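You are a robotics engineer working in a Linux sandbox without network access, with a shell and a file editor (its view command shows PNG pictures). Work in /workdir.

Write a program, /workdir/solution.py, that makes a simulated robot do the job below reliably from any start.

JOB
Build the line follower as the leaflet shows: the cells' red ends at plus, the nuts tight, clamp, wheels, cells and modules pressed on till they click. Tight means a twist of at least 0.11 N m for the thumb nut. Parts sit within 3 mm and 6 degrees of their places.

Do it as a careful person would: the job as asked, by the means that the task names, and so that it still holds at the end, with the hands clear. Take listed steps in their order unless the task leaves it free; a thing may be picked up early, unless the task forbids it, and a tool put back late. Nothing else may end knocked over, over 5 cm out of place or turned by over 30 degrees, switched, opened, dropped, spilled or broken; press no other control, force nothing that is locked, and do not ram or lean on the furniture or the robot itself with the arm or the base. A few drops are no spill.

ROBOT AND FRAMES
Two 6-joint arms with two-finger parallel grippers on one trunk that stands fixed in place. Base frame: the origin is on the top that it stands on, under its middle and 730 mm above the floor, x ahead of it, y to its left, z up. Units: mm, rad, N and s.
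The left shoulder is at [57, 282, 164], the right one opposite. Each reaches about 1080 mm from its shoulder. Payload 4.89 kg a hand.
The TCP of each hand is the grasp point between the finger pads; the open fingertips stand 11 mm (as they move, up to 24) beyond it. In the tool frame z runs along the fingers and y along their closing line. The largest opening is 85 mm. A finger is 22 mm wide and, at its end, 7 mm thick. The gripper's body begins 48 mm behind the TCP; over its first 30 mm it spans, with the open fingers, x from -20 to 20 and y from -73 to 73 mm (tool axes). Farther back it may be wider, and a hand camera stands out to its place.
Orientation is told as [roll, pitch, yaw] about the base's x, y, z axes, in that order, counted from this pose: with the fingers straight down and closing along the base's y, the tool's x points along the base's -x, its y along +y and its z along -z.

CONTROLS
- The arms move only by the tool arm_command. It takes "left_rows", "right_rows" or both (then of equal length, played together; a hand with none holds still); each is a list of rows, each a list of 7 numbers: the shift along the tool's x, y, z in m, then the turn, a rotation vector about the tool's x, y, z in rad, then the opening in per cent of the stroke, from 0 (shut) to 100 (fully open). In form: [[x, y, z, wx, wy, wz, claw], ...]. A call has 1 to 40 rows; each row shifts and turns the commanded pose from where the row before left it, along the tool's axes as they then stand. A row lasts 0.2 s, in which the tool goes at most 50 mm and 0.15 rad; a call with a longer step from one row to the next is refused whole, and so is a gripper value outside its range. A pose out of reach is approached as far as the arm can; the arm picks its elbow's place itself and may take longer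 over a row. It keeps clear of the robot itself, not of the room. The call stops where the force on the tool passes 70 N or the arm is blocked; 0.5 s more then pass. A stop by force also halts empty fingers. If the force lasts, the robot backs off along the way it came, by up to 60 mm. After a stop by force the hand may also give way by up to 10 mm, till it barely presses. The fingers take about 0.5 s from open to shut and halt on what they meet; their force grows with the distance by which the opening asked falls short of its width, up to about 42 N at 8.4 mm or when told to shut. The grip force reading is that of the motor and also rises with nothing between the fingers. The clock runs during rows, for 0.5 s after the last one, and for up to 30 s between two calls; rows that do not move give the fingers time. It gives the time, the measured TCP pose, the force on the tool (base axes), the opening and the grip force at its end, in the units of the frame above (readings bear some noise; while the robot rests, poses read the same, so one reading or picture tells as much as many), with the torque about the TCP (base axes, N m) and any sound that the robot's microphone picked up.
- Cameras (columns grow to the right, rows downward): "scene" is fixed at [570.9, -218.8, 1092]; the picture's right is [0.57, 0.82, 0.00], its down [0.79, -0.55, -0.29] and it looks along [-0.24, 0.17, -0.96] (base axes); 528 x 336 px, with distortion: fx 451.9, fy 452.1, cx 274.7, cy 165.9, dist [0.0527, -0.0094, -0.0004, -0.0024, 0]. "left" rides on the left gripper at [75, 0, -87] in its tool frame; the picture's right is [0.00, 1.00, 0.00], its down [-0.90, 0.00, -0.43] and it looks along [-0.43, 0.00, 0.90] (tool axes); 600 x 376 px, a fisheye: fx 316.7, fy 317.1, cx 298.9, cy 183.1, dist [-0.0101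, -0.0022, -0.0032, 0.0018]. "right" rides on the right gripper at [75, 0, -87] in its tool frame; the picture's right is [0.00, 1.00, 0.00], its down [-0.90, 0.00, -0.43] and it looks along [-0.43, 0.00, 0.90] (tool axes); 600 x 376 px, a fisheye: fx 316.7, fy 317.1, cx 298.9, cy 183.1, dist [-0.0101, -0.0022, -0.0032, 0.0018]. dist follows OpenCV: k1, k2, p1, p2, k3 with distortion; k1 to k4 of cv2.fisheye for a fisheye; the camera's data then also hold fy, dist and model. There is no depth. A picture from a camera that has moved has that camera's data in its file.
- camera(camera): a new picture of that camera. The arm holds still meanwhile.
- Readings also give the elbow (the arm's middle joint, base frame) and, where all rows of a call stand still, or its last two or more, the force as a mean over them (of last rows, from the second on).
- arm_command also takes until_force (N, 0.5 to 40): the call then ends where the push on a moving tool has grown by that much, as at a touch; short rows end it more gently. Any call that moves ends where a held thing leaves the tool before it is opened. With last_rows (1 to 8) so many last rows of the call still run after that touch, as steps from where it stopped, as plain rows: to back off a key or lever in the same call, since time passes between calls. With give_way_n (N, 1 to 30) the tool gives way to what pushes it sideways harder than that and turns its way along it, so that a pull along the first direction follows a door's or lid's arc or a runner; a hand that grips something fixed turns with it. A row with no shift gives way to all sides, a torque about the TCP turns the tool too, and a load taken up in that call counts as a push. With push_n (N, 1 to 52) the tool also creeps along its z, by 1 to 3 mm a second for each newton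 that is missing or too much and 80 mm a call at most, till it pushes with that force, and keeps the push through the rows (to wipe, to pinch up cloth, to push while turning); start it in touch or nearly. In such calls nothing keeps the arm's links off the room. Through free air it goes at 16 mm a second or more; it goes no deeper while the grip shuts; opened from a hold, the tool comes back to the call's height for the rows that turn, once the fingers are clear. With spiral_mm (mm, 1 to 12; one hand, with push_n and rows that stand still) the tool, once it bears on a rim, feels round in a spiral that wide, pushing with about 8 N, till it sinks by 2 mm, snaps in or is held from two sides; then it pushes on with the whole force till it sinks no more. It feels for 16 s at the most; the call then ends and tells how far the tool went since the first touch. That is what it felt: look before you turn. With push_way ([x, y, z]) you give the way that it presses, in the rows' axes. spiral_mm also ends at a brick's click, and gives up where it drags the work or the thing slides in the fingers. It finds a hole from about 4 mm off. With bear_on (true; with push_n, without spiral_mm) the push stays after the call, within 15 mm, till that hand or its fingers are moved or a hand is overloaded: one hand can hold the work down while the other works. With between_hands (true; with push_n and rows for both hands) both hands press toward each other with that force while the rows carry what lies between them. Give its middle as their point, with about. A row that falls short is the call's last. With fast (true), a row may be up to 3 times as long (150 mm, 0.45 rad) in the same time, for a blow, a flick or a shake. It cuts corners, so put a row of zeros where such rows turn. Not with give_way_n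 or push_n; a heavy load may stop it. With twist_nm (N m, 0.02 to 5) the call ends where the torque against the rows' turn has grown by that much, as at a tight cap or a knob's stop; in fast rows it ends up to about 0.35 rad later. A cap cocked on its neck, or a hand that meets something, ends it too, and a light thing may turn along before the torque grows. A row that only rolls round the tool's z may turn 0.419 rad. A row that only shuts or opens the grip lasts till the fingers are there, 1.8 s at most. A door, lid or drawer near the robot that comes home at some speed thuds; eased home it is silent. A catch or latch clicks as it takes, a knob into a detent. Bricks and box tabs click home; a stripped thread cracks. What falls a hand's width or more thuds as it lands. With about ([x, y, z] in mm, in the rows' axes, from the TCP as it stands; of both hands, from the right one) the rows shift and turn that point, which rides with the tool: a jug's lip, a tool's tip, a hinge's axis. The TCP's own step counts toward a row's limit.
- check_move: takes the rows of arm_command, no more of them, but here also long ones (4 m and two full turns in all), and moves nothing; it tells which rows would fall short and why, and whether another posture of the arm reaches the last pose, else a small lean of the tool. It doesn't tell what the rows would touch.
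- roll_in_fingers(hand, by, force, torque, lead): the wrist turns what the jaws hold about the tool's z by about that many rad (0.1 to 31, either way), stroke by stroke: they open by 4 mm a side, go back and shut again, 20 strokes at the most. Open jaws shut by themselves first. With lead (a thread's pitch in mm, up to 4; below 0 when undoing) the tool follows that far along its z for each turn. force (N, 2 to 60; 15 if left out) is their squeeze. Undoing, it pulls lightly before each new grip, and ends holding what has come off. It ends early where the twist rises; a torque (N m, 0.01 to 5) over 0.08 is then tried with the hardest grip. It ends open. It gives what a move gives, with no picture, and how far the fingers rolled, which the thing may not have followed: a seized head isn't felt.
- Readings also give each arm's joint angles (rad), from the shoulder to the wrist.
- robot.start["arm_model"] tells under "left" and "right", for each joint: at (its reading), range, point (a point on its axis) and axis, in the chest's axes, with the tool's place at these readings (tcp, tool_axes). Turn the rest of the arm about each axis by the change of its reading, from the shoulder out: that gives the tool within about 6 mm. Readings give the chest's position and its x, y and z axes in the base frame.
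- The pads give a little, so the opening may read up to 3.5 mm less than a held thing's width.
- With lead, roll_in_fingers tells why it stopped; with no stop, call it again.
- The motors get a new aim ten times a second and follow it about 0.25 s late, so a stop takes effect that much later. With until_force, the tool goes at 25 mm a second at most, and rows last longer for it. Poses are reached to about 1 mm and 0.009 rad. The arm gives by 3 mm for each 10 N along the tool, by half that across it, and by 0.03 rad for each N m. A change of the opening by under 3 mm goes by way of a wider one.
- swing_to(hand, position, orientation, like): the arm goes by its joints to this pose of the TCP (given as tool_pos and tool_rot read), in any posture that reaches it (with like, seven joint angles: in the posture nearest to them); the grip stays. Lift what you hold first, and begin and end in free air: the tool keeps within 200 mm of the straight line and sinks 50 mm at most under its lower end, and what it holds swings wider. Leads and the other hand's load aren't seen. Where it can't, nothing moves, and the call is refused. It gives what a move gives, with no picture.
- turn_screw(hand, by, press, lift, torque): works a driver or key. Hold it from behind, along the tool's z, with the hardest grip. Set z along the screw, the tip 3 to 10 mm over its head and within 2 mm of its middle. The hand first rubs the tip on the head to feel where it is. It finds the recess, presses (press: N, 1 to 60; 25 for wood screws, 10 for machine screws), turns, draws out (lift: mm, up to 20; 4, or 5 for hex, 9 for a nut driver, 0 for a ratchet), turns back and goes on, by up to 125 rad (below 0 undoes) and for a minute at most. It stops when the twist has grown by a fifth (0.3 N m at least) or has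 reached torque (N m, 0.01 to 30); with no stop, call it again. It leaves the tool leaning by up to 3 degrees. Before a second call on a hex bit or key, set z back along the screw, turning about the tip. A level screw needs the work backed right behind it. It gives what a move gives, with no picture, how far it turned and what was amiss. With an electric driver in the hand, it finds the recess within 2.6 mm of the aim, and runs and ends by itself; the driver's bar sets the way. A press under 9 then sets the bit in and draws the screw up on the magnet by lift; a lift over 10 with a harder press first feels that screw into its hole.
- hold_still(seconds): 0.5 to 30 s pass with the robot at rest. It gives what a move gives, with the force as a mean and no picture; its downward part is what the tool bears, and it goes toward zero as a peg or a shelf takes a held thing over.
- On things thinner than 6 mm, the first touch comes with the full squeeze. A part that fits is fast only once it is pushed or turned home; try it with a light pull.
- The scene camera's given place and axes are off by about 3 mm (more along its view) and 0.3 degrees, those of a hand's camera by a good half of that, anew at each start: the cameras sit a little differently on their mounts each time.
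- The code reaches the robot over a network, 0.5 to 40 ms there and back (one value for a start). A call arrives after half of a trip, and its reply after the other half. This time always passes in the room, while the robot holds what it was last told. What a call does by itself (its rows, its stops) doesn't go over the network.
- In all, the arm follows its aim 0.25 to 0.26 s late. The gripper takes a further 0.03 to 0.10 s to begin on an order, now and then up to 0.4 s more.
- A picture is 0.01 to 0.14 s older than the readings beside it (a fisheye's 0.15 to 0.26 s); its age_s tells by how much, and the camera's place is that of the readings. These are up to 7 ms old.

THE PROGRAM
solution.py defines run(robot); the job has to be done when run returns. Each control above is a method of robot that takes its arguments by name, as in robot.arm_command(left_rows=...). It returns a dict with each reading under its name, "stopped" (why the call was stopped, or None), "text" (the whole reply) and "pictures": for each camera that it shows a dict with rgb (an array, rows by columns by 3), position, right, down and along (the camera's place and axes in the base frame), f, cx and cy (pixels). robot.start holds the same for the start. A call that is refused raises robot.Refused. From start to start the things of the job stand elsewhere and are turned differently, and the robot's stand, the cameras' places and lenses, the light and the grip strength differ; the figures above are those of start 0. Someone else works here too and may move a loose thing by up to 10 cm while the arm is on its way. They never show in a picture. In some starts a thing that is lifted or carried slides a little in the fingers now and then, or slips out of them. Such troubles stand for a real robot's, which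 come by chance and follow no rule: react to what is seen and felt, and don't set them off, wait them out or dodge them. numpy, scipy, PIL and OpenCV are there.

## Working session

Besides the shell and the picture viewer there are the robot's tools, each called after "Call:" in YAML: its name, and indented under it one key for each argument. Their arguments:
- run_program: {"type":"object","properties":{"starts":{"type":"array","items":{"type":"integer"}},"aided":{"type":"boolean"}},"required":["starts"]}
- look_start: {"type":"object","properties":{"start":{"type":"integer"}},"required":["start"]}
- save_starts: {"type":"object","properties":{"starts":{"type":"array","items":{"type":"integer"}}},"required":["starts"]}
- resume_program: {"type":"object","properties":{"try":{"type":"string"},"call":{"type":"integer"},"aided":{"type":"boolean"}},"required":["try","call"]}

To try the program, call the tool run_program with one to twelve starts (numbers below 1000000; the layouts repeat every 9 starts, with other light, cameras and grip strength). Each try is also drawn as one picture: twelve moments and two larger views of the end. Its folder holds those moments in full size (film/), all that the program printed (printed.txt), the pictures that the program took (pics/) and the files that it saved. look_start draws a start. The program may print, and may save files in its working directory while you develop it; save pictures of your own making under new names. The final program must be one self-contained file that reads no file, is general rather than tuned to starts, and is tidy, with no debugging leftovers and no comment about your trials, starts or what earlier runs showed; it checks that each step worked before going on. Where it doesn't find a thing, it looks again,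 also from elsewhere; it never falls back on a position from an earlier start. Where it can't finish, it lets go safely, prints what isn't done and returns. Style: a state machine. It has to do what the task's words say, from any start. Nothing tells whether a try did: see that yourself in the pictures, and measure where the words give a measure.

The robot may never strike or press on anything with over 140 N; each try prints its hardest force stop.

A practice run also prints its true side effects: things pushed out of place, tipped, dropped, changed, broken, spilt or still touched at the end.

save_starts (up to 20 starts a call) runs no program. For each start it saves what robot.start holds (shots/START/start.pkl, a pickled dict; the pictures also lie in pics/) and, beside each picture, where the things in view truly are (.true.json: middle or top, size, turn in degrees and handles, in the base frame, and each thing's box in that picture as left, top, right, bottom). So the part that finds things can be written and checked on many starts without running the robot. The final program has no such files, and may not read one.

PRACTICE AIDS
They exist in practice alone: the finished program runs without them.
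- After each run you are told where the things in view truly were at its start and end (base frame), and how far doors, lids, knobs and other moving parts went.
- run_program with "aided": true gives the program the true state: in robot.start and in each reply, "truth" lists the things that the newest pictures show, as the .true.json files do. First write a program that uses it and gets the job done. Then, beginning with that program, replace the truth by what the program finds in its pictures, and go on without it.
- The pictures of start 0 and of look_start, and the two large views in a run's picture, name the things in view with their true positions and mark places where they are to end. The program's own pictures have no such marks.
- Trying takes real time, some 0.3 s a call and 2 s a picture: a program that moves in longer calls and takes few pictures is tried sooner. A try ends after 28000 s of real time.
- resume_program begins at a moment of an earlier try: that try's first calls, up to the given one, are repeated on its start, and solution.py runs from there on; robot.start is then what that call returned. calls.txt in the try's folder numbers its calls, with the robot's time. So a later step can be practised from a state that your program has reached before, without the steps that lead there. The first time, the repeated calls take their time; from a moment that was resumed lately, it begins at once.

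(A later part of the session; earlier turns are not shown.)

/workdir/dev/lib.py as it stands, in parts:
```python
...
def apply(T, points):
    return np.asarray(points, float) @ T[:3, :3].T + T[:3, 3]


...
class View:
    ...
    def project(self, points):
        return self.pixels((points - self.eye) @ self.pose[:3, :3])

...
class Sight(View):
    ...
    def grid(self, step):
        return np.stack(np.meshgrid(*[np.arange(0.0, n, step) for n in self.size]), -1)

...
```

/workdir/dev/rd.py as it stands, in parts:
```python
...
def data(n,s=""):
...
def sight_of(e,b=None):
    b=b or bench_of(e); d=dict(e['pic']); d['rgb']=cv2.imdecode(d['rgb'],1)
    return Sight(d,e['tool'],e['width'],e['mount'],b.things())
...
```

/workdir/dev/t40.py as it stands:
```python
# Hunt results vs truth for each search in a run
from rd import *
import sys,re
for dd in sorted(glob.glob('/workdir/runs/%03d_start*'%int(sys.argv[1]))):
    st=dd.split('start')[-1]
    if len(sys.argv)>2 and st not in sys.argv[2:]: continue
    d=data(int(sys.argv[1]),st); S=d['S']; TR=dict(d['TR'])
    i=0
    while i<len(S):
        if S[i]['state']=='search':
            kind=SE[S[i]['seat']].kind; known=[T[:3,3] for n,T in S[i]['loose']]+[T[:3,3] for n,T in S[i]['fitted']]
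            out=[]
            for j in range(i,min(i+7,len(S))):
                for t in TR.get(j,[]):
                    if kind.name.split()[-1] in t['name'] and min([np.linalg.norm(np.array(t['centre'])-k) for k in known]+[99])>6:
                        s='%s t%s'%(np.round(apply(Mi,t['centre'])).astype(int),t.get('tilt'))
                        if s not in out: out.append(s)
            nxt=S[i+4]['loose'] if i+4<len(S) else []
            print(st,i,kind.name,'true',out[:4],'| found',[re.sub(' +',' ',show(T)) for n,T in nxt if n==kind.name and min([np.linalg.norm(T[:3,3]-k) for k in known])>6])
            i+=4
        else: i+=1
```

Call:
run_program:
  starts: [22,23,24,25,26,27,28,29,30,31,32,33]
  aided: true

```text
start 22: the program ran to its end; ended at 1587 s after 879 calls; force stops 0; side effects: lf sonar on the floor; picture: runs/025_start22/film.png
truly, at the start (base frame, mm): drive motor middle [203.0, -171.0, 20.0], turned 135.0 degrees; drive motor middle [482.0, 108.0, 20.0], turned 135.0 degrees; top deck middle [81.0, -209.0, 17.0], turned 45.0 degrees; deck pillar middle [173.0, -350.0, 27.0], turned 45.0 degrees; deck pillar middle [210.0, -313.0, 27.0], turned 45.0 degrees; deck pillar middle [247.0, -276.0, 27.0], turned 45.0 degrees; deck pillar middle [284.0, -240.0, 27.0], turned 45.0 degrees; motor clamp middle [468.0, 281.0, 14.0], turned 45.0 degrees; drive wheel middle [125.0, -100.0, 37.0], turned 135.0 degrees; drive wheel middle [411.0, 186.0, 37.0], turned 135.0 degrees; robot cell middle [508.0, 242.0, 18.0], turned 45.0 degrees; robot cell middle [547.0, 203.0, 18.0], turned -135.0 degrees; line sensor middle [336.0, -187.0, 15.0], turned 45.0 degrees; thumb nut middle [562.0, 18.0, 16.0], turned 45.0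 degrees; thumb nut middle [599.0, 54.0, 16.0], turned 45.0 degrees; thumb nut middle [636.0, 91.0, 16.0], turned 45.0 degrees
truly, at the end (base frame, mm): drive motor middle [279.0, -24.0, 39.0], turned 135.0 degrees; drive motor middle [334.0, 32.0, 39.0], turned 135.0 degrees; top deck middle [328.0, -18.0, 71.0], turned 45.0 degrees; deck pillar middle [405.0, -46.0, 46.0], turned 69.0 degrees; deck pillar middle [356.0, -93.0, 46.0], turned 22.0 degrees; deck pillar middle [299.0, 59.0, 46.0], turned -153.0 degrees; motor clamp middle [307.0, 4.0, 56.0], turned 44.0 degrees; drive wheel middle [253.0, -23.0, 39.0], turned 135.0 degrees; drive wheel middle [332.0, 58.0, 39.0], turned 135.0 degrees; robot cell middle [344.0, -33.0, 40.0], turned 45.0 degrees; robot cell middle [366.0, -55.0, 39.0], turned 45.0 degrees; line sensor middle [398.0, -87.0, 34.0], turned 45.0 degrees; thumb nut middle [300.0, 59.0, 75.0], turned 36.0 degrees; thumb nut middle [252.0, 10.0, 75.0], turned 2.0 degrees; thumb nut middle [404.0, -46.0, 75.0], turned 22.0 degrees; thumb nut middle [357.0, -94.0, 75.0], turned 4.0 degrees
carry: the pillar slipped out
carry: the sonar slipped out
survey: not every sonar was found
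survey: not every sonar was found
survey: not every sonar was found
survey: not every sonar was found
survey: not every sonar was found
survey: not every sonar was found
Not done: sonar, motor driver, controller

start 23: the program ran to its end; ended at 1769 s after 976 calls; force stops 0; side effects: none; picture: runs/025_start23/film.png
truly, at the start (base frame, mm): drive motor middle [274.0, -100.0, 20.0], turned 135.0 degrees; drive motor middle [553.0, 179.0, 20.0], turned 135.0 degrees; top deck middle [152.0, -138.0, 17.0], turned 45.0 degrees; deck pillar middle [244.0, -279.0, 27.0], turned 45.0 degrees; deck pillar middle [281.0, -243.0, 27.0], turned 45.0 degrees; deck pillar middle [317.0, -206.0, 27.0], turned 45.0 degrees; deck pillar middle [354.0, -169.0, 27.0], turned 45.0 degrees; motor clamp middle [539.0, 352.0, 14.0], turned 45.0 degrees; drive wheel middle [196.0, -30.0, 37.0], turned 135.0 degrees; drive wheel middle [482.0, 257.0, 37.0], turned 135.0 degrees; robot cell middle [578.0, 313.0, 18.0], turned 45.0 degrees; robot cell middle [617.0, 274.0, 18.0], turned -135.0 degrees; line sensor middle [407.0, -117.0, 15.0], turned 45.0 degrees; thumb nut middle [633.0, 88.0, 16.0], turned 45.0 degrees; thumb nut middle [670.0, 125.0, 16.0], turned 45.0 degrees; thumb nut middle [706.0, 162.0, 16.0], turned 45.0 degrees
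truly, at the end (base frame, mm): drive motor middle [350.0, 47.0, 39.0], turned 135.0 degrees; drive motor middle [406.0, 103.0, 39.0], turned 135.0 degrees; top deck middle [399.0, 54.0, 71.0], turned 45.0 degrees; deck pillar middle [476.0, 26.0, 46.0], turned 64.0 degrees; deck pillar middle [428.0, -22.0, 46.0], turned 69.0 degrees; deck pillar middle [371.0, 130.0, 46.0], turned 45.0 degrees; motor clamp middle [379.0, 75.0, 56.0], turned 45.0 degrees; drive wheel middle [324.0, 49.0, 39.0], turned 135.0 degrees; drive wheel middle [404.0, 129.0, 39.0], turned 135.0 degrees; robot cell middle [415.0, 38.0, 39.0], turned 45.0 degrees; robot cell middle [437.0, 16.0, 40.0], turned 45.0 degrees; line sensor middle [469.0, -16.0, 34.0], turned 45.0 degrees; thumb nut middle [323.0, 82.0, 75.0], turned 39.0 degrees; thumb nut middle [371.0, 130.0, 75.0], turned -130.0 degrees; thumb nut middle [476.0, 25.0, 75.0], turned 4.0 degrees; thumb nut middle [428.0, -23.0, 75.0], turned 94.0 degrees
insert: the wheel does not go into its place
carry: the pillar slipped out
carry: the top deck slipped out
carry: the thumb nut slipped out
grasp: the thumb nut is not between the fingers
The line follower is built.

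start 24: the program ran to its end; ended at 1749 s after 931 calls; force stops 0; side effects: none; picture: runs/025_start24/film.png
truly, at the start (base frame, mm): drive motor middle [203.0, -171.0, 20.0], turned 135.0 degrees; drive motor middle [482.0, 108.0, 20.0], turned 135.0 degrees; top deck middle [81.0, -209.0, 17.0], turned 45.0 degrees; deck pillar middle [173.0, -350.0, 27.0], turned 45.0 degrees; deck pillar middle [210.0, -313.0, 27.0], turned 45.0 degrees; deck pillar middle [247.0, -276.0, 27.0], turned 45.0 degrees; deck pillar middle [284.0, -240.0, 27.0], turned 45.0 degrees; motor clamp middle [468.0, 281.0, 14.0], turned 45.0 degrees; drive wheel middle [125.0, -100.0, 37.0], turned 135.0 degrees; drive wheel middle [411.0, 186.0, 37.0], turned 135.0 degrees; robot cell middle [508.0, 242.0, 18.0], turned 45.0 degrees; robot cell middle [547.0, 203.0, 18.0], turned -135.0 degrees; line sensor middle [336.0, -187.0, 15.0], turned 45.0 degrees; thumb nut middle [562.0, 18.0, 16.0], turned 45.0 degrees; thumb nut middle [599.0, 54.0, 16.0], turned 45.0 degrees; thumb nut middle [636.0, 91.0, 16.0], turned 45.0 degrees
truly, at the end (base frame, mm): drive motor middle [279.0, -25.0, 39.0], turned 135.0 degrees; drive motor middle [335.0, 31.0, 39.0], turned 135.0 degrees; top deck middle [328.0, -18.0, 71.0], turned 45.0 degrees; deck pillar middle [405.0, -46.0, 46.0], turned 50.0 degrees; deck pillar middle [358.0, -94.0, 46.0], turned 23.0 degrees; motor clamp middle [308.0, 3.0, 56.0], turned 45.0 degrees; drive wheel middle [253.0, -23.0, 39.0], turned 135.0 degrees; drive wheel middle [333.0, 57.0, 39.0], turned 135.0 degrees; robot cell middle [344.0, -34.0, 39.0], turned 45.0 degrees; robot cell middle [366.0, -56.0, 39.0], turned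 45.0 degrees; line sensor middle [398.0, -88.0, 34.0], turned 45.0 degrees; thumb nut middle [357.0, -95.0, 75.0], turned 14.0 degrees; thumb nut middle [300.0, 58.0, 75.0], turned 34.0 degrees; thumb nut middle [405.0, -47.0, 75.0], turned 3.0 degrees; thumb nut middle [252.0, 10.0, 75.0], turned 79.0 degrees; robot controller middle [328.0, -18.0, 79.0], turned 45.0 degrees
carry: the motor slipped out
carry: the motor slipped out
carry: the line sensor slipped out
carry: the pillar slipped out
approach: the pillar could not be made out
carry: the thumb nut slipped out
carry: the thumb nut slipped out
carry: the motor driver slipped out
The line follower is built.

start 25: the program ran to its end; ended at 1654 s after 898 calls; force stops 0; side effects: none; picture: runs/025_start25/film.png
truly, at the start (base frame, mm): drive motor middle [203.0, -171.0, 20.0], turned 135.0 degrees; drive motor middle [482.0, 108.0, 20.0], turned 135.0 degrees; top deck middle [81.0, -209.0, 17.0], turned 45.0 degrees; deck pillar middle [173.0, -350.0, 27.0], turned 45.0 degrees; deck pillar middle [210.0, -313.0, 27.0], turned 45.0 degrees; deck pillar middle [247.0, -276.0, 27.0], turned 45.0 degrees; deck pillar middle [284.0, -240.0, 27.0], turned 45.0 degrees; motor clamp middle [468.0, 281.0, 14.0], turned 45.0 degrees; drive wheel middle [125.0, -100.0, 37.0], turned 135.0 degrees; drive wheel middle [411.0, 186.0, 37.0], turned 135.0 degrees; robot cell middle [508.0, 242.0, 18.0], turned 45.0 degrees; robot cell middle [547.0, 203.0, 18.0], turned -135.0 degrees; line sensor middle [336.0, -187.0, 15.0], turned 45.0 degrees; thumb nut middle [562.0, 18.0, 16.0], turned 45.0 degrees; thumb nut middle [599.0, 54.0, 16.0], turned 45.0 degrees; thumb nut middle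 [636.0, 91.0, 16.0], turned 45.0 degrees
truly, at the end (base frame, mm): drive motor middle [280.0, -23.0, 39.0], turned 134.0 degrees; drive motor middle [336.0, 33.0, 39.0], turned 135.0 degrees; top deck middle [329.0, -16.0, 71.0], turned 45.0 degrees; deck pillar middle [405.0, -46.0, 46.0], turned 65.0 degrees; deck pillar middle [357.0, -94.0, 46.0], turned 23.0 degrees; deck pillar middle [302.0, 60.0, 46.0], turned -152.0 degrees; motor clamp middle [308.0, 4.0, 56.0], turned 44.0 degrees; drive wheel middle [254.0, -21.0, 39.0], turned 134.0 degrees; drive wheel middle [334.0, 58.0, 39.0], turned 135.0 degrees; robot cell middle [345.0, -33.0, 40.0], turned 45.0 degrees; robot cell middle [366.0, -55.0, 39.0], turned 44.0 degrees; line sensor middle [398.0, -87.0, 34.0], turned 45.0 degrees; thumb nut middle [253.0, 12.0, 75.0], turned 42.0 degrees; thumb nut middle [357.0, -94.0, 75.0], turned 20.0 degrees; thumb nut middle [301.0, 59.0, 75.0], turned 21.0 degrees; thumb nut middle [405.0, -46.0, 75.0], turned 176.0 degrees
carry: the cell slipped out
carry: the thumb nut slipped out
insert: the thumb nut slipped out
carry: the thumb nut slipped out
carry: the controller slipped out
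The line follower is built.

start 26: the program ran to its end; ended at 1876 s after 974 calls; force stops 0; side effects: none; picture: runs/025_start26/film.png
truly, at the start (base frame, mm): drive motor middle [203.0, -171.0, 20.0], turned 135.0 degrees; drive motor middle [482.0, 108.0, 20.0], turned 135.0 degrees; top deck middle [81.0, -209.0, 17.0], turned 45.0 degrees; deck pillar middle [173.0, -350.0, 27.0], turned 45.0 degrees; deck pillar middle [210.0, -313.0, 27.0], turned 45.0 degrees; deck pillar middle [247.0, -276.0, 27.0], turned 45.0 degrees; deck pillar middle [284.0, -240.0, 27.0], turned 45.0 degrees; motor clamp middle [468.0, 281.0, 14.0], turned 45.0 degrees; drive wheel middle [125.0, -100.0, 37.0], turned 135.0 degrees; drive wheel middle [411.0, 186.0, 37.0], turned 135.0 degrees; robot cell middle [508.0, 242.0, 18.0], turned 45.0 degrees; robot cell middle [547.0, 203.0, 18.0], turned -135.0 degrees; line sensor middle [336.0, -187.0, 15.0], turned 45.0 degrees; thumb nut middle [562.0, 18.0, 16.0], turned 45.0 degrees; thumb nut middle [599.0, 54.0, 16.0], turned 45.0 degrees; thumb nut middle [636.0, 91.0, 16.0], turned 45.0 degrees
truly, at the end (base frame, mm): drive motor middle [279.0, -24.0, 39.0], turned 135.0 degrees; drive motor middle [334.0, 32.0, 39.0], turned 135.0 degrees; top deck middle [328.0, -18.0, 71.0], turned 45.0 degrees; deck pillar middle [404.0, -45.0, 46.0], turned 50.0 degrees; deck pillar middle [356.0, -94.0, 46.0], turned -158.0 degrees; motor clamp middle [307.0, 4.0, 56.0], turned 45.0 degrees; drive wheel middle [253.0, -22.0, 39.0], turned 135.0 degrees; drive wheel middle [333.0, 58.0, 39.0], turned 135.0 degrees; robot cell middle [344.0, -33.0, 39.0], turned 45.0 degrees; robot cell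 middle [366.0, -55.0, 39.0], turned 45.0 degrees; line sensor middle [398.0, -87.0, 34.0], turned 45.0 degrees; thumb nut middle [252.0, 11.0, 75.0], turned 42.0 degrees; thumb nut middle [405.0, -45.0, 75.0], turned 90.0 degrees; thumb nut middle [300.0, 59.0, 75.0], turned 39.0 degrees; thumb nut middle [357.0, -94.0, 75.0], turned -30.0 degrees; robot controller middle [328.0, -18.0, 79.0], turned 45.0 degrees
grasp: the motor is not between the fingers
carry: the arm did not get there
carry: the pillar slipped out
approach: the pillar could not be made out
carry: the top deck slipped out
carry: the thumb nut slipped out
carry: the thumb nut slipped out
carry: the sonar slipped out
survey: not every sonar was found
survey: not every sonar was found
The line follower is built.

start 27: the program ran to its end; ended at 1526 s after 748 calls; force stops 0; side effects: none; picture: runs/025_start27/film.png
truly, at the start (base frame, mm): drive motor middle [203.0, -171.0, 20.0], turned 135.0 degrees; drive motor middle [482.0, 108.0, 20.0], turned 135.0 degrees; top deck middle [81.0, -209.0, 17.0], turned 45.0 degrees; deck pillar middle [173.0, -350.0, 27.0], turned 45.0 degrees; deck pillar middle [210.0, -313.0, 27.0], turned 45.0 degrees; deck pillar middle [247.0, -276.0, 27.0], turned 45.0 degrees; deck pillar middle [284.0, -240.0, 27.0], turned 45.0 degrees; motor clamp middle [468.0, 281.0, 14.0], turned 45.0 degrees; drive wheel middle [125.0, -100.0, 37.0], turned 135.0 degrees; drive wheel middle [411.0, 186.0, 37.0], turned 135.0 degrees; robot cell middle [508.0, 242.0, 18.0], turned 45.0 degrees; robot cell middle [547.0, 203.0, 18.0], turned -135.0 degrees; line sensor middle [336.0, -187.0, 15.0], turned 45.0 degrees; thumb nut middle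 [562.0, 18.0, 16.0], turned 45.0 degrees; thumb nut middle [599.0, 54.0, 16.0], turned 45.0 degrees; thumb nut middle [636.0, 91.0, 16.0], turned 45.0 degrees
truly, at the end (base frame, mm): drive motor middle [279.0, -24.0, 39.0], turned 135.0 degrees; drive motor middle [334.0, 31.0, 39.0], turned 135.0 degrees; top deck middle [329.0, -18.0, 71.0], turned 45.0 degrees; deck pillar middle [405.0, -46.0, 46.0], turned 65.0 degrees; deck pillar middle [300.0, 58.0, 46.0], turned -152.0 degrees; motor clamp middle [307.0, 3.0, 56.0], turned 45.0 degrees; drive wheel middle [253.0, -23.0, 39.0], turned 135.0 degrees; drive wheel middle [332.0, 57.0, 39.0], turned 135.0 degrees; robot cell middle [344.0, -34.0, 40.0], turned 45.0 degrees; robot cell middle [366.0, -55.0, 39.0], turned 45.0 degrees; line sensor middle [398.0, -87.0, 34.0], turned 45.0 degrees; thumb nut middle [252.0, 10.0, 75.0], turned 46.0 degrees; thumb nut middle [357.0, -94.0, 75.0], turned 15.0 degrees; thumb nut middle [405.0, -46.0, 75.0], turned 19.0 degrees; thumb nut middle [300.0, 58.0, 75.0], turned 45.0 degrees; robot controller middle [386.0, 34.0, 29.0], turned 74.0 degrees
carry: the top deck slipped out
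carry: the controller slipped out
choose: there is no way to take the controller
choose: there is no way to take the controller
choose: there is no way to take the controller
choose: there is no way to take the controller
choose: there is no way to take the controller
choose: there is no way to take the controller
Not done: controller

start 28: the program ran to its end; ended at 1102 s after 587 calls; force stops 0; side effects: none; picture: runs/025_start28/film.png
truly, at the start (base frame, mm): drive motor middle [203.0, -171.0, 20.0], turned 135.0 degrees; drive motor middle [482.0, 108.0, 20.0], turned 135.0 degrees; top deck middle [81.0, -209.0, 17.0], turned 45.0 degrees; deck pillar middle [173.0, -350.0, 27.0], turned 45.0 degrees; deck pillar middle [210.0, -313.0, 27.0], turned 45.0 degrees; deck pillar middle [247.0, -276.0, 27.0], turned 45.0 degrees; deck pillar middle [284.0, -240.0, 27.0], turned 45.0 degrees; motor clamp middle [468.0, 281.0, 14.0], turned 45.0 degrees; drive wheel middle [125.0, -100.0, 37.0], turned 135.0 degrees; drive wheel middle [411.0, 186.0, 37.0], turned 135.0 degrees; robot cell middle [508.0, 242.0, 18.0], turned 45.0 degrees; robot cell middle [547.0, 203.0, 18.0], turned -135.0 degrees; line sensor middle [336.0, -187.0, 15.0], turned 45.0 degrees; thumb nut middle [562.0, 18.0, 16.0], turned 45.0 degrees; thumb nut middle [599.0, 54.0, 16.0], turned 45.0 degrees; thumb nut middle [636.0, 91.0, 16.0], turned 45.0 degrees
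truly, at the end (base frame, mm): drive motor middle [283.0, -23.0, 40.0], turned 136.0 degrees; drive motor middle [336.0, 34.0, 43.0], turned 136.0 degrees; top deck middle [81.0, -209.0, 17.0], turned 45.0 degrees; deck pillar middle [173.0, -350.0, 27.0], turned 45.0 degrees; deck pillar middle [210.0, -313.0, 27.0], turned 45.0 degrees; deck pillar middle [333.0, 99.0, 16.0], turned -14.0 degrees; deck pillar middle [254.0, 10.0, 46.0], turned 64.0 degrees; motor clamp middle [309.0, 5.0, 59.0], turned -134.0 degrees; drive wheel middle [257.0, -22.0, 38.0], turned 136.0 degrees; drive wheel middle [365.0, 83.0, 18.0], turned 134.0 degrees; robot cell middle [348.0, -31.0, 43.0], turned 46.0 degrees; robot cell middle [370.0, -52.0, 43.0], turned 47.0 degrees; line sensor middle [403.0, -83.0, 39.0], turned 46.0 degrees; thumb nut middle [562.0, 18.0, 16.0], turned 45.0 degrees; thumb nut middle [599.0, 54.0, 16.0], turned 45.0 degrees; thumb nut middle [636.0, 91.0, 16.0], turned 45.0 degrees
carry: the motor slipped out
carry: the clamp slipped out
carry: the cell slipped out
carry: the pillar slipped out
inspect: the pillar 2 is not in its place
survey: not every pillar was found
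survey: not every pillar was found
survey: not every pillar was found
survey: not every pillar was found
survey: not every pillar was found
Not done: pillar 2, pillar 3, pillar 4, top deck, thumb nut 1, thumb nut 2, thumb nut 3, thumb nut 4, sonar, motor driver, controller

start 29: the program ran to its end; ended at 1556 s after 793 calls; force stops 0; side effects: none; picture: runs/025_start29/film.png
truly, at the start (base frame, mm): drive motor middle [274.0, -100.0, 20.0], turned 135.0 degrees; drive motor middle [553.0, 179.0, 20.0], turned 135.0 degrees; top deck middle [152.0, -138.0, 17.0], turned 45.0 degrees; deck pillar middle [244.0, -279.0, 27.0], turned 45.0 degrees; deck pillar middle [281.0, -243.0, 27.0], turned 45.0 degrees; deck pillar middle [317.0, -206.0, 27.0], turned 45.0 degrees; deck pillar middle [354.0, -169.0, 27.0], turned 45.0 degrees; motor clamp middle [539.0, 352.0, 14.0], turned 45.0 degrees; drive wheel middle [196.0, -30.0, 37.0], turned 135.0 degrees; drive wheel middle [482.0, 257.0, 37.0], turned 135.0 degrees; robot cell middle [578.0, 313.0, 18.0], turned 45.0 degrees; robot cell middle [617.0, 274.0, 18.0], turned -135.0 degrees; line sensor middle [407.0, -117.0, 15.0], turned 45.0 degrees; thumb nut middle [633.0, 88.0, 16.0], turned 45.0 degrees; thumb nut middle [670.0, 125.0, 16.0], turned 45.0 degrees; thumb nut middle [706.0, 162.0, 16.0], turned 45.0 degrees
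truly, at the end (base frame, mm): drive motor middle [349.0, 47.0, 39.0], turned 135.0 degrees; drive motor middle [405.0, 103.0, 39.0], turned 136.0 degrees; top deck middle [399.0, 53.0, 71.0], turned 45.0 degrees; deck pillar middle [475.0, 25.0, 46.0], turned 45.0 degrees; deck pillar middle [427.0, -23.0, 46.0], turned 45.0 degrees; deck pillar middle [323.0, 81.0, 46.0], turned 68.0 degrees; deck pillar middle [371.0, 129.0, 46.0], turned 40.0 degrees; motor clamp middle [378.0, 74.0, 56.0], turned 45.0 degrees; drive wheel middle [324.0, 49.0, 39.0], turned 135.0 degrees; drive wheel middle [403.0, 128.0, 39.0], turned 136.0 degrees; robot cell middle [415.0, 37.0, 39.0], turned 46.0 degrees; robot cell middle [437.0, 15.0, 39.0], turned 46.0 degrees; line sensor middle [469.0, -16.0, 34.0], turned 45.0 degrees; thumb nut middle [371.0, 129.0, 75.0], turned 33.0 degrees; thumb nut middle [476.0, 25.0, 75.0], turned 5.0 degrees; thumb nut middle [323.0, 81.0, 75.0], turned 43.0 degrees
carry: the sonar slipped out
carry: the motor driver slipped out
carry: the controller slipped out
The line follower is built.

start 30: the program ran to its end; ended at 1567 s after 846 calls; force stops 0; side effects: none; picture: runs/025_start30/film.png
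truly, at the start (base frame, mm): drive motor middle [203.0, -171.0, 20.0], turned 135.0 degrees; drive motor middle [482.0, 108.0, 20.0], turned 135.0 degrees; top deck middle [81.0, -209.0, 17.0], turned 45.0 degrees; deck pillar middle [173.0, -350.0, 27.0], turned 45.0 degrees; deck pillar middle [210.0, -313.0, 27.0], turned 45.0 degrees; deck pillar middle [247.0, -276.0, 27.0], turned 45.0 degrees; deck pillar middle [284.0, -240.0, 27.0], turned 45.0 degrees; motor clamp middle [468.0, 281.0, 14.0], turned 45.0 degrees; drive wheel middle [125.0, -100.0, 37.0], turned 135.0 degrees; drive wheel middle [411.0, 186.0, 37.0], turned 135.0 degrees; robot cell middle [508.0, 242.0, 18.0], turned 45.0 degrees; robot cell middle [547.0, 203.0, 18.0], turned -135.0 degrees; line sensor middle [336.0, -187.0, 15.0], turned 45.0 degrees; thumb nut middle [562.0, 18.0, 16.0], turned 45.0 degrees; thumb nut middle [599.0, 54.0, 16.0], turned 45.0 degrees; thumb nut middle [636.0, 91.0, 16.0], turned 45.0 degrees
truly, at the end (base frame, mm): drive motor middle [279.0, -24.0, 39.0], turned 135.0 degrees; drive motor middle [335.0, 31.0, 39.0], turned 135.0 degrees; top deck middle [329.0, -18.0, 71.0], turned 45.0 degrees; deck pillar middle [405.0, -46.0, 46.0], turned 51.0 degrees; deck pillar middle [357.0, -94.0, 46.0], turned 46.0 degrees; deck pillar middle [271.0, 56.0, 27.0], turned -139.0 degrees; motor clamp middle [308.0, 3.0, 56.0], turned 45.0 degrees; drive wheel middle [254.0, -22.0, 39.0], turned 135.0 degrees; drive wheel middle [333.0, 57.0, 39.0], turned 135.0 degrees; robot cell middle [345.0, -33.0, 40.0], turned 45.0 degrees; robot cell middle [367.0, -55.0, 40.0], turned 45.0 degrees; line sensor middle [398.0, -87.0, 34.0], turned 46.0 degrees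; thumb nut middle [357.0, -94.0, 75.0], turned 57.0 degrees; thumb nut middle [253.0, 11.0, 75.0], turned 116.0 degrees; thumb nut middle [405.0, -46.0, 75.0], turned 7.0 degrees; thumb nut middle [301.0, 59.0, 75.0], turned -88.0 degrees
carry: the cell slipped out
carry: the pillar slipped out
carry: the thumb nut slipped out
carry: the thumb nut slipped out
carry: the thumb nut slipped out
carry: the controller slipped out
The line follower is built.

start 31: the program ran to its end; ended at 1665 s after 821 calls; force stops 0; side effects: none; picture: runs/025_start31/film.png
truly, at the start (base frame, mm): drive motor middle [203.0, -171.0, 20.0], turned 135.0 degrees; drive motor middle [482.0, 108.0, 20.0], turned 135.0 degrees; top deck middle [81.0, -209.0, 17.0], turned 45.0 degrees; deck pillar middle [173.0, -350.0, 27.0], turned 45.0 degrees; deck pillar middle [210.0, -313.0, 27.0], turned 45.0 degrees; deck pillar middle [247.0, -276.0, 27.0], turned 45.0 degrees; deck pillar middle [284.0, -240.0, 27.0], turned 45.0 degrees; motor clamp middle [468.0, 281.0, 14.0], turned 45.0 degrees; drive wheel middle [125.0, -100.0, 37.0], turned 135.0 degrees; drive wheel middle [411.0, 186.0, 37.0], turned 135.0 degrees; robot cell middle [508.0, 242.0, 18.0], turned 45.0 degrees; robot cell middle [547.0, 203.0, 18.0], turned -135.0 degrees; line sensor middle [336.0, -187.0, 15.0], turned 45.0 degrees; thumb nut middle [562.0, 18.0, 16.0], turned 45.0 degrees; thumb nut middle [599.0, 54.0, 16.0], turned 45.0 degrees; thumb nut middle [636.0, 91.0, 16.0], turned 45.0 degrees
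truly, at the end (base frame, mm): drive motor middle [279.0, -24.0, 39.0], turned 135.0 degrees; drive motor middle [335.0, 32.0, 39.0], turned 135.0 degrees; top deck middle [328.0, -17.0, 71.0], turned 45.0 degrees; deck pillar middle [405.0, -45.0, 46.0], turned 50.0 degrees; deck pillar middle [357.0, -93.0, 46.0], turned 28.0 degrees; motor clamp middle [307.0, 4.0, 56.0], turned 45.0 degrees; drive wheel middle [253.0, -22.0, 39.0], turned 135.0 degrees; drive wheel middle [333.0, 58.0, 39.0], turned 135.0 degrees; robot cell middle [344.0, -33.0, 39.0], turned 45.0 degrees; robot cell middle [366.0, -55.0, 39.0], turned 45.0 degrees; line sensor middle [398.0, -87.0, 34.0], turned 45.0 degrees; thumb nut middle [357.0, -94.0, 75.0], turned -2.0 degrees; thumb nut middle [252.0, 11.0, 75.0], turned 50.0 degrees; thumb nut middle [300.0, 59.0, 75.0], turned 35.0 degrees; thumb nut middle [405.0, -46.0, 75.0], turned 16.0 degrees; robot controller middle [328.0, -17.0, 79.0], turned 45.0 degrees
carry: the motor slipped out
carry: the wheel slipped out
carry: the line sensor slipped out
carry: the thumb nut slipped out
carry: the motor driver slipped out
choose: there is no way to take the motor driver
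choose: there is no way to take the motor driver
The line follower is built.

start 32: the program ran to its end; ended at 1497 s after 788 calls; force stops 0; side effects: none; picture: runs/025_start32/film.png
truly, at the start (base frame, mm): drive motor middle [274.0, -100.0, 20.0], turned 135.0 degrees; drive motor middle [553.0, 179.0, 20.0], turned 135.0 degrees; top deck middle [152.0, -138.0, 17.0], turned 45.0 degrees; deck pillar middle [244.0, -279.0, 27.0], turned 45.0 degrees; deck pillar middle [281.0, -243.0, 27.0], turned 45.0 degrees; deck pillar middle [317.0, -206.0, 27.0], turned 45.0 degrees; deck pillar middle [354.0, -169.0, 27.0], turned 45.0 degrees; motor clamp middle [539.0, 352.0, 14.0], turned 45.0 degrees; drive wheel middle [196.0, -30.0, 37.0], turned 135.0 degrees; drive wheel middle [482.0, 257.0, 37.0], turned 135.0 degrees; robot cell middle [578.0, 313.0, 18.0], turned 45.0 degrees; robot cell middle [617.0, 274.0, 18.0], turned -135.0 degrees; line sensor middle [407.0, -117.0, 15.0], turned 45.0 degrees; thumb nut middle [633.0, 88.0, 16.0], turned 45.0 degrees; thumb nut middle [670.0, 125.0, 16.0], turned 45.0 degrees; thumb nut middle [706.0, 162.0, 16.0], turned 45.0 degrees
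truly, at the end (base frame, mm): drive motor middle [350.0, 46.0, 39.0], turned 135.0 degrees; drive motor middle [405.0, 103.0, 39.0], turned 135.0 degrees; top deck middle [399.0, 53.0, 71.0], turned 45.0 degrees; deck pillar middle [323.0, 80.0, 46.0], turned 73.0 degrees; deck pillar middle [371.0, 129.0, 46.0], turned 27.0 degrees; motor clamp middle [378.0, 74.0, 56.0], turned 45.0 degrees; drive wheel middle [324.0, 48.0, 39.0], turned 135.0 degrees; drive wheel middle [403.0, 129.0, 39.0], turned 136.0 degrees; robot cell middle [415.0, 38.0, 39.0], turned 45.0 degrees; robot cell middle [437.0, 16.0, 40.0], turned 45.0 degrees; line sensor middle [469.0, -16.0, 34.0], turned 45.0 degrees; thumb nut middle [323.0, 81.0, 75.0], turned 48.0 degrees; thumb nut middle [476.0, 25.0, 75.0], turned 10.0 degrees; thumb nut middle [371.0, 129.0, 75.0], turned 168.0 degrees; thumb nut middle [428.0, -23.0, 75.0], turned -55.0 degrees; robot controller middle [399.0, 53.0, 79.0], turned 46.0 degrees
carry: the pillar slipped out
carry: the thumb nut slipped out
inspect: the arm did not get there
carry: the thumb nut slipped out
carry: the controller slipped out
The line follower is built.

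start 33: the program ran to its end; ended at 1419 s after 797 calls; force stops 0; side effects: none; picture: runs/025_start33/film.png
truly, at the start (base frame, mm): drive motor middle [203.0, -171.0, 20.0], turned 135.0 degrees; drive motor middle [482.0, 108.0, 20.0], turned 135.0 degrees; top deck middle [81.0, -209.0, 17.0], turned 45.0 degrees; deck pillar middle [173.0, -350.0, 27.0], turned 45.0 degrees; deck pillar middle [210.0, -313.0, 27.0], turned 45.0 degrees; deck pillar middle [247.0, -276.0, 27.0], turned 45.0 degrees; deck pillar middle [284.0, -240.0, 27.0], turned 45.0 degrees; motor clamp middle [468.0, 281.0, 14.0], turned 45.0 degrees; drive wheel middle [125.0, -100.0, 37.0], turned 135.0 degrees; drive wheel middle [411.0, 186.0, 37.0], turned 135.0 degrees; robot cell middle [508.0, 242.0, 18.0], turned 45.0 degrees; robot cell middle [547.0, 203.0, 18.0], turned -135.0 degrees; line sensor middle [336.0, -187.0, 15.0], turned 45.0 degrees; thumb nut middle [562.0, 18.0, 16.0], turned 45.0 degrees; thumb nut middle [599.0, 54.0, 16.0], turned 45.0 degrees; thumb nut middle [636.0, 91.0, 16.0], turned 45.0 degrees
truly, at the end (base frame, mm): drive motor middle [279.0, -24.0, 39.0], turned 134.0 degrees; drive motor middle [336.0, 32.0, 39.0], turned 135.0 degrees; top deck middle [328.0, -18.0, 71.0], turned 45.0 degrees; deck pillar middle [405.0, -46.0, 46.0], turned 72.0 degrees; deck pillar middle [357.0, -94.0, 46.0], turned 157.0 degrees; motor clamp middle [308.0, 4.0, 56.0], turned 45.0 degrees; drive wheel middle [253.0, -21.0, 39.0], turned 134.0 degrees; drive wheel middle [334.0, 57.0, 39.0], turned 135.0 degrees; robot cell middle [344.0, -33.0, 40.0], turned 44.0 degrees; robot cell middle [366.0, -56.0, 39.0], turned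 44.0 degrees; line sensor middle [398.0, -88.0, 34.0], turned 45.0 degrees; thumb nut middle [356.0, -94.0, 75.0], turned 2.0 degrees; thumb nut middle [253.0, 11.0, 75.0], turned 43.0 degrees; thumb nut middle [405.0, -47.0, 75.0], turned 9.0 degrees; thumb nut middle [301.0, 59.0, 75.0], turned 33.0 degrees; robot controller middle [328.0, -18.0, 79.0], turned 45.0 degrees
carry: the pillar slipped out
approach: the pillar could not be made out
The line follower is built.
```

```bash
cd /workdir/runs; f(){ grep -v "hunt\|imprint\|move failed" 025_start$1/log.txt | sed -n "/^choose $2/,/^choose $3/p" | cut -c1-${4:-130} | sed 's/ real=.*pic=/ p/' ; }; echo == 30; f 30 "pillar 1" "top deck" | grep -v "chassis \[\|in hand \[0.0 0.0 0.0"
```

```text
== 30
choose pillar 1 t=386 p55
  plan seat pillar(31.3 -369.6 26.7 | 0 0 0) w 13.6 lean 0 0
  hover pillar(31.0 -370.1 26.7 | 0 0 0) s1.00 p1.00 e0.76 g1355
  shut 13.6 [0.2 0.3 -0.2 -0.1 -0.0 -0.3]
    touch -0.3 [0.7 0.5 -0.3 0.3 -0.2 0.0] [0.1 -0.4 0.3] 0
    press 5 -0.3 [0.8 0.5 -0.3 0.3 -0.2 0.0] [-1.2 0.8 5.0] 0
  inspect [0.3 0.3 -0.0 -0.1 0.1 -0.0] s0.78 p0.37 e0.66 g-429
choose pillar 2 t=420 p59
  plan seat pillar(-21.3 -369.6 26.7 | 0 0 -5) w 13.6 lean 10 10
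  hover pillar(-21.2 -369.4 26.7 | 0 0 -5) s1.00 p0.96 e0.64 g1247
  shut 13.9 [-0.0 0.4 -0.1 0.1 -0.2 -0.3]
  DROP pillar 22 29 [18.7 77.0 110.7]
!! carry: the pillar slipped out
recover pillar 2 t=441 p61
search pillar 2 t=446 p62
  found pillar(225.5 -201.3 52.6 | 34 -20 -148)
choose pillar 2 t=467 p66
  plan seat pillar(225.5 -201.3 52.6 | -8 -38 -72) w 13.6 lean 29 10
  hover pillar(225.5 -201.3 52.6 | -8 -38 -72) s1.00 p0.34 e0.39 g-2
  shut 13.5 [0.1 0.3 0.2 -0.6 0.2 0.0]
   true slide [-0.3 -0.9 0.2] tilt 3 38
    touch 22.6 [-0.7 0.6 22.6 0.2 0.0 -0.1] [-0.7 0.6 0.1] 0
    press 5 21.2 [-0.8 1.7 21.2 0.2 0.1 -0.1] [-2.1 3.2 4.6] 0
    press 5 20.7 [-0.9 2.1 20.7 0.2 0.1 -0.1] [-2.6 2.9 4.2] 0
    press 12 17.9 [-0.8 2.8 17.9 0.4 0.3 -0.1] [-5.7 5.2 10.2] 0
    press 12 11.7 [-2.0 1.6 11.7 0.1 0.4 -0.0] [-7.6 3.7 2.0] 0
    press 12 -1.0 [-1.9 1.8 -1.0 0.3 0.6 -0.1] [-8.2 4.0 8.1] 0
  inspect [-0.5 0.7 -0.0 0.2 -0.0 -0.0] s0.85 p0.24 e0.20 g35
choose pillar 3 t=523 p70
  plan seat pillar(-74.6 -373.8 26.7 | 0 0 -17) w 13.6 lean 20 20
  hover pillar(-72.9 -370.8 26.7 | -0 -0 -17) s1.00 p0.95 e0.61 g1362
  shut 12.7 [0.2 0.5 -0.3 -0.0 0.2 0.1]
    touch -0.5 [0.2 -0.9 -0.5 -0.3 -0.1 0.1] [-0.1 0.4 3.8] 0
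    press 5 -0.5 [0.2 -0.9 -0.5 -0.3 -0.0 0.1] [-0.4 0.1 3.5] 0
  inspect [0.2 -0.7 -0.0 -0.5 -0.7 0.0] s0.84 p0.85 e0.68 g989
choose pillar 4 t=559 p74
  plan seat pillar(-124.7 -370.1 26.7 | -0 -0 -5) w 13.6 lean 30 30
  hover pillar(-124.7 -369.9 26.7 | -0 0 -5) s1.00 p0.98 e0.91 g1490
  shut 13.5 [1.0 -0.8 -0.2 0.2 0.3 0.1]
    touch 0.5 [0.8 -0.5 0.5 0.1 -0.1 0.2] [-0.3 0.6 0.3] 0
    press 5 -0.6 [0.9 -0.7 -0.6 0.1 0.1 0.1] [-0.4 -0.3 6.2] 0
  inspect [0.8 -0.3 -0.0 0.1 0.2 0.0] s0.85 p0.81 e0.85 g960
choose top deck t=593 p78
```

```bash
cd /workdir/runs; f(){ grep -v "hunt\|imprint\|move failed" 025_start$1/log.txt | sed -n "/^choose $2/,/^choose $3/p" | cut -c1-${4:-130} | sed 's/ real=.*pic=/ p/' ; }; echo == 28; f 28 "cell 2" "pillar 3" | grep -v "in hand \[0.0 0.0 0.0" | head -70
```

```text
== 28
choose cell 2 t=512 p70
  plan seat cell(530.4 -242.7 18.0 | 180 -0 180) w 18.4 lean 0 23
  hover cell(530.6 -242.8 18.0 | -180 -0 180) s1.00 p0.95 e0.94 g8884
  shut 18.4 [-0.4 0.2 -0.4 -0.1 0.2 0.0]
   true slide [0.1 -0.5 -0.5] tilt 1 21
  chassis [-0.4 -0.6 0.0 0.0 0.0 0.1] s0.46 p0.83 e0.69 g43845
    touch 5.1 [-1.0 0.4 5.1 0.0 -0.1 -0.0] [-0.8 -1.1 -0.7] 0
    press 10 1.3 [-1.1 0.0 1.3 0.1 -0.1 0.0] [-2.7 0.3 5.1] 0
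    press 10 -0.4 [-1.2 -0.2 -0.4 0.2 -0.1 0.1] [-3.3 2.4 8.0] 1
  chassis [0.0 -0.3 0.0 0.0 -0.0 -0.3] s0.53 p0.87 e0.75 g39240
  inspect [-0.4 0.5 0.0 0.0 0.4 0.4] s0.96 p0.84 e0.87 g6797
choose pillar 1 t=550 p74
  plan seat pillar(31.2 -368.8 27.2 | -0 0 5) w 13.6 lean 0 0
  hover pillar(31.3 -369.7 27.2 | -0 0 5) s1.00 p1.00 e0.79 g1407
  shut 13.7 [0.2 0.2 -0.3 0.0 -0.0 0.1]
  chassis [-0.4 0.5 -0.0 0.0 0.0 -0.3] s0.48 p0.82 e0.70 g30948
    touch -0.6 [-0.7 0.1 -0.6 0.2 -0.2 -0.0] [0.4 0.2 0.4] 0
    press 5 -0.7 [-0.6 0.1 -0.7 0.3 -0.1 -0.0] [-1.8 -0.3 5.6] 0
  chassis [0.2 -0.3 0.0 0.0 -0.0 -0.1] s0.51 p0.84 e0.65 g32658
  inspect [-1.6 -0.2 -0.0 0.3 0.0 -0.0] s0.75 p0.47 e0.71 g285
choose pillar 2 t=588 p78
  plan seat pillar(-20.9 -369.0 27.2 | 0 0 -17) w 13.6 lean 10 10
  hover pillar(-20.9 -370.5 27.2 | 0 0 -17) s1.00 p1.00 e0.64 g1405
  shut 12.9 [0.0 -0.1 0.1 -0.0 0.2 -0.4]
  DROP pillar 25 29 [29.5 84.7 108.5]
!! carry: the pillar slipped out
recover pillar 2 t=608 p80
search pillar 2 t=614 p81
  found pillar(258.1 -166.2 49.5 | 166 -20 86)
choose pillar 2 t=635 p85
  plan seat pillar(258.1 -166.2 49.5 | -14 -20 86) w 13.6 lean 20 35
  hover pillar(257.8 -166.1 49.5 | -14 -20 86) s0.85 p0.92 e0.68 g992
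  shut 13.8 [-0.6 0.4 0.2 -0.0 0.1 -0.3]
   true slide [0.3 -2.4 1.8] tilt 2 20
  chassis [2.9 -1.4 0.0 -0.0 -0.0 -1.0] s0.33 p0.76 e0.55 g18970
    touch 33.8 [0.2 1.1 33.8 0.1 -0.7 0.1] [0.9 1.6 3.7] 0
    press 5 32.4 [0.1 0.4 32.4 -0.1 -0.3 -0.1] [-1.5 2.6 4.9] 0
    press 5 32.3 [-0.3 0.6 32.3 -0.3 -0.2 -0.2] [-1.7 0.4 3.9] 0
    press 12 16.1 [2.3 0.2 16.1 -0.2 -0.8 -0.2] [4.9 -1.1 10.0] 0
    press 12 14.2 [2.3 0.2 14.2 -0.1 -0.9 -0.2] [7.1 -0.6 12.4] 0
    press 12 13.6 [2.1 0.0 13.6 -0.1 -0.8 -0.3] [6.2 -1.8 11.1] 0
  chassis [0.6 -0.7 0.0 -0.0 -0.0 2.4] s0.51 p0.76 e0.47 g28541
  inspect [-0.9 -2.7 -0.0 0.2 -0.1 -0.0] s0.85 p0.09 e0.25 g-1080
!! inspect: the pillar 2 is not in its place
recover pillar 2 t=701 p89
search pillar 2 t=705 p90
  found None
choose pillar 2 t=725 p94
survey pillar 2 t=725 p94
!! survey: not every pillar was found
recover pillar 2 t=778 p101
search pillar 2 t=788 p102
  found None
choose pillar 2 t=805 p106
survey pillar 2 t=805 p106
!! survey: not every pillar was found
recover pillar 2 t=859 p113
search pillar 2 t=869 p114
  found None
choose pillar 2 t=887 p118
survey pillar 2 t=887 p118
!! survey: not every pillar was found
recover pillar 2 t=937 p125
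search pillar 2 t=947 p126
  found None
choose pillar 2 t=965 p130
survey pillar 2 t=965 p130
!! survey: not every pillar was found
recover pillar 2 t=1012 p137
search pillar 2 t=1022 p138
```

```bash
cd /workdir/dev; cat > t47.py <<'E'
# crops round a mat point with truth: RUN START "range" u v z [half]
from rd import *
import sys
d=data(int(sys.argv[1]),sys.argv[2]); TR=dict(d['TR']); p=np.array(sys.argv[4:7],float); P=apply(M,p); half=float(sys.argv[7]) if len(sys.argv)>7 else 60; ims=[]
for i in eval(sys.argv[3]):
    e=d['S'][i]; s=sight_of(e); im=((s.rgb[:,:,::-1]/255.)**.7*255).astype(np.uint8); k=min(half*317/np.linalg.norm(P-s.eye),150); m=s.project(P)
    im=cv2.resize(cv2.getRectSubPix(im,(int(2*k),int(2*k)),(float(m[0]),float(m[1]))),(300,300),interpolation=cv2.INTER_CUBIC)
    cv2.putText(im,'%d %s'%(i,e['state']),(4,16),0,.55,(255,0,255),2); ims.append(im)
    if len(sys.argv)>8: print(i,[(t['name'][-6:],*np.round(apply(Mi,t['centre'])).astype(int).tolist(),t.get('tilt')) for t in TR.get(i,[]) if any(k in t['name'] for k in sys.argv[8].split(',')) and np.linalg.norm(t['centre']-P)<90])
grid(ims,4)
E
OMP_NUM_THREADS=1 python t47.py 25 28 "range(81,93)" 255 -171 50 55 pillar,wheel
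```

```text
81 [('pillar', 254, -172, 46, 0), ('pillar', 185, -171, 46, 0), (' wheel', 276, -195, 39, 92)]
82 [('pillar', 254, -172, 46, 0), ('pillar', 185, -171, 46, 0), (' wheel', 276, -195, 39, 92)]
83 [('pillar', 254, -172, 46, 0), ('pillar', 185, -171, 46, 0), (' wheel', 276, -195, 39, 92)]
84 [('pillar', 254, -172, 46, 0), ('pillar', 185, -171, 46, 0), (' wheel', 276, -195, 39, 92)]
85 [('pillar', 254, -172, 46, 0), ('pillar', 185, -171, 46, 0), (' wheel', 276, -195, 39, 92)]
86 [('pillar', 254, -172, 46, 2), ('pillar', 186, -170, 46, 0), (' wheel', 276, -195, 39, 92)]
87 [('pillar', 262, -175, 106, 20), ('pillar', 191, -171, 47, 3), (' wheel', 169, -194, 38, 94), (' wheel', 281, -197, 43, 89)]
88 [('pillar', 305, -165, 16, 90), ('pillar', 187, -173, 46, 2), (' wheel', 317, -199, 18, 180)]
89 [('pillar', 305, -165, 16, 90), ('pillar', 187, -173, 46, 2), (' wheel', 317, -199, 18, 180)]
90 [('pillar', 305, -165, 16, 90), ('pillar', 187, -173, 46, 2), (' wheel', 317, -199, 18, 180)]
91 [('pillar', 305, -165, 16, 90), ('pillar', 187, -173, 46, 2), (' wheel', 317, -199, 18, 180)]
92 [('pillar', 305, -165, 16, 90), ('pillar', 187, -173, 46, 2), (' wheel', 317, -199, 18, 180)]
```

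View /workdir/v/a.png

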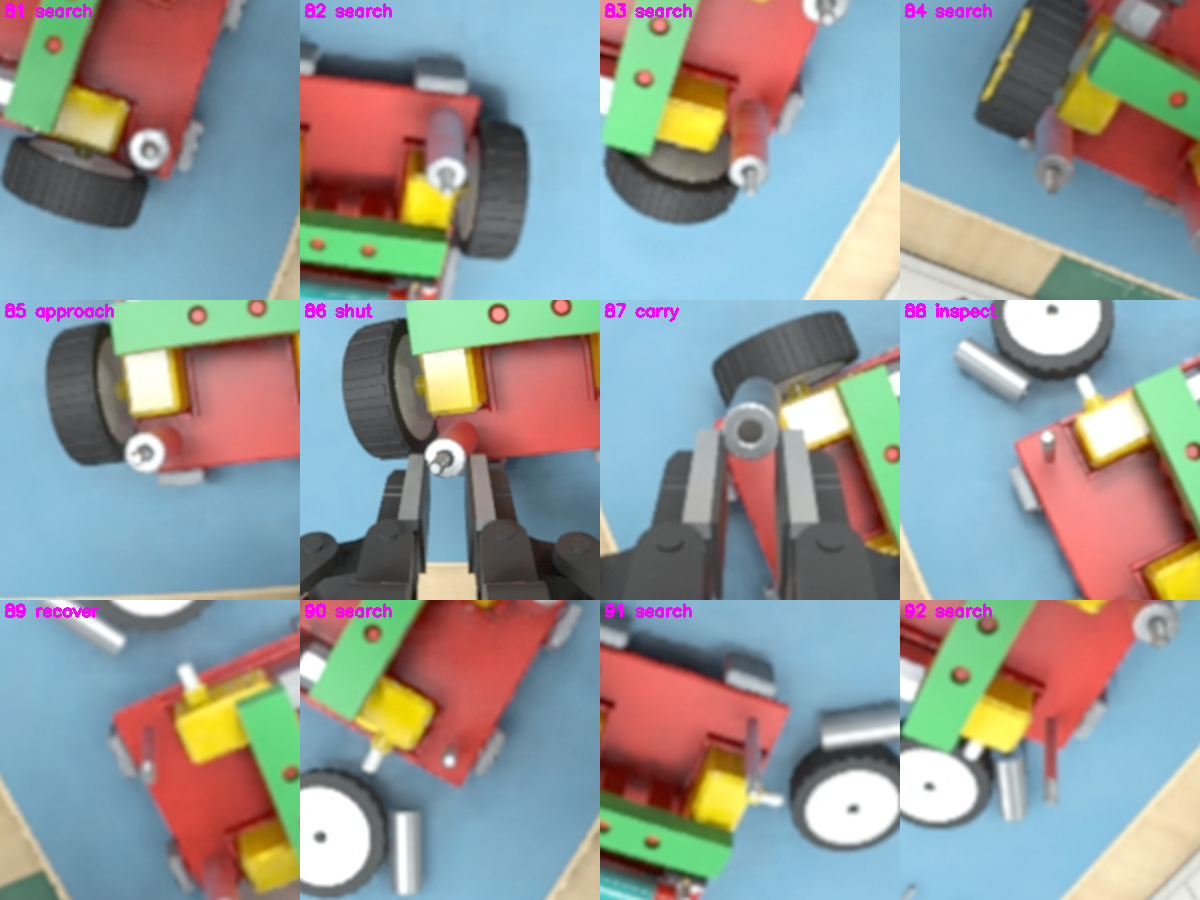

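```bash
cd /workdir/dev; OMP_NUM_THREADS=1 python t47.py 25 30 "range(62,70)" 228 -195 50 45 pillar | tail -5; OMP_NUM_THREADS=1 python t40.py 25 | grep -v "true \[\] | found \[\]" | grep "pillar" | cut -c1-170
```

```text
65 [('pillar', 223, -191, 46, 0), ('pillar', 187, -170, 46, 0)]
66 [('pillar', 223, -191, 46, 0), ('pillar', 187, -170, 46, 0)]
67 [('pillar', 223, -191, 46, 3), ('pillar', 187, -170, 46, 0)]
68 [('pillar', 243, -165, 109, 38), ('pillar', 187, -170, 46, 0)]
69 [('pillar', 240, -165, 47, 30), ('pillar', 187, -170, 46, 0)]
22 50 pillar true ['[  48 -349   27] t0', '[ 185 -170  106] t0'] | found [' 47.61 -349.04 27.02 | 0.6 0.2 39.8']
23 67 pillar true ['[ 354 -172   46] t0', '[ 355 -171   46] t2', '[ 353 -170  105] t4'] | found [' 357.49 -171.04 46.04 | 6.3 -6.8 -31.9']
24 82 pillar true ['[  88 -267   15] t90'] | found []
24 95 pillar true ['[  88 -267   15] t90', '[ 254 -172  109] t179'] | found [' 88.60 -266.39 15.02 | -173.8 89.1 88.4']
26 72 pillar true ['[ 112 -352   15] t90'] | found []
26 85 pillar true ['[ 112 -352   15] t90', '[ 112 -351   15] t90', '[ 188 -320  106] t2'] | found [' 111.71 -351.51 15.74 | 44.5 -86.7 15.6']
28 81 pillar true ['[ 254 -172   46] t0', '[ 254 -172   46] t2', '[ 262 -175  106] t20'] | found [' 258.09 -166.24 49.46 | -14.4 -19.7 86.4']
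28 90 pillar true ['[ 305 -165   16] t90'] | found []
28 102 pillar true ['[ 305 -165   16] t90'] | found []
28 114 pillar true ['[ 305 -165   16] t90'] | found []
28 126 pillar true ['[ 305 -165   16] t90'] | found []
28 138 pillar true ['[ 305 -165   16] t90'] | found []
30 62 pillar true ['[ 223 -191   46] t0', '[ 223 -191   46] t3', '[ 243 -165  109] t38'] | found [' 225.55 -201.32 52.58 | -7.8 -37.8 -71.6']
32 54 pillar true ['[ 197 -309   27] t0', '[ 198 -310   27] t1', '[ 355 -173  108] t1'] | found [' 197.32 -309.16 26.92 | 1.0 1.0 50.2']
33 62 pillar true ['[ 151 -383   15] t90'] | found []
33 74 pillar true ['[ 151 -383   15] t90'] | found []
```

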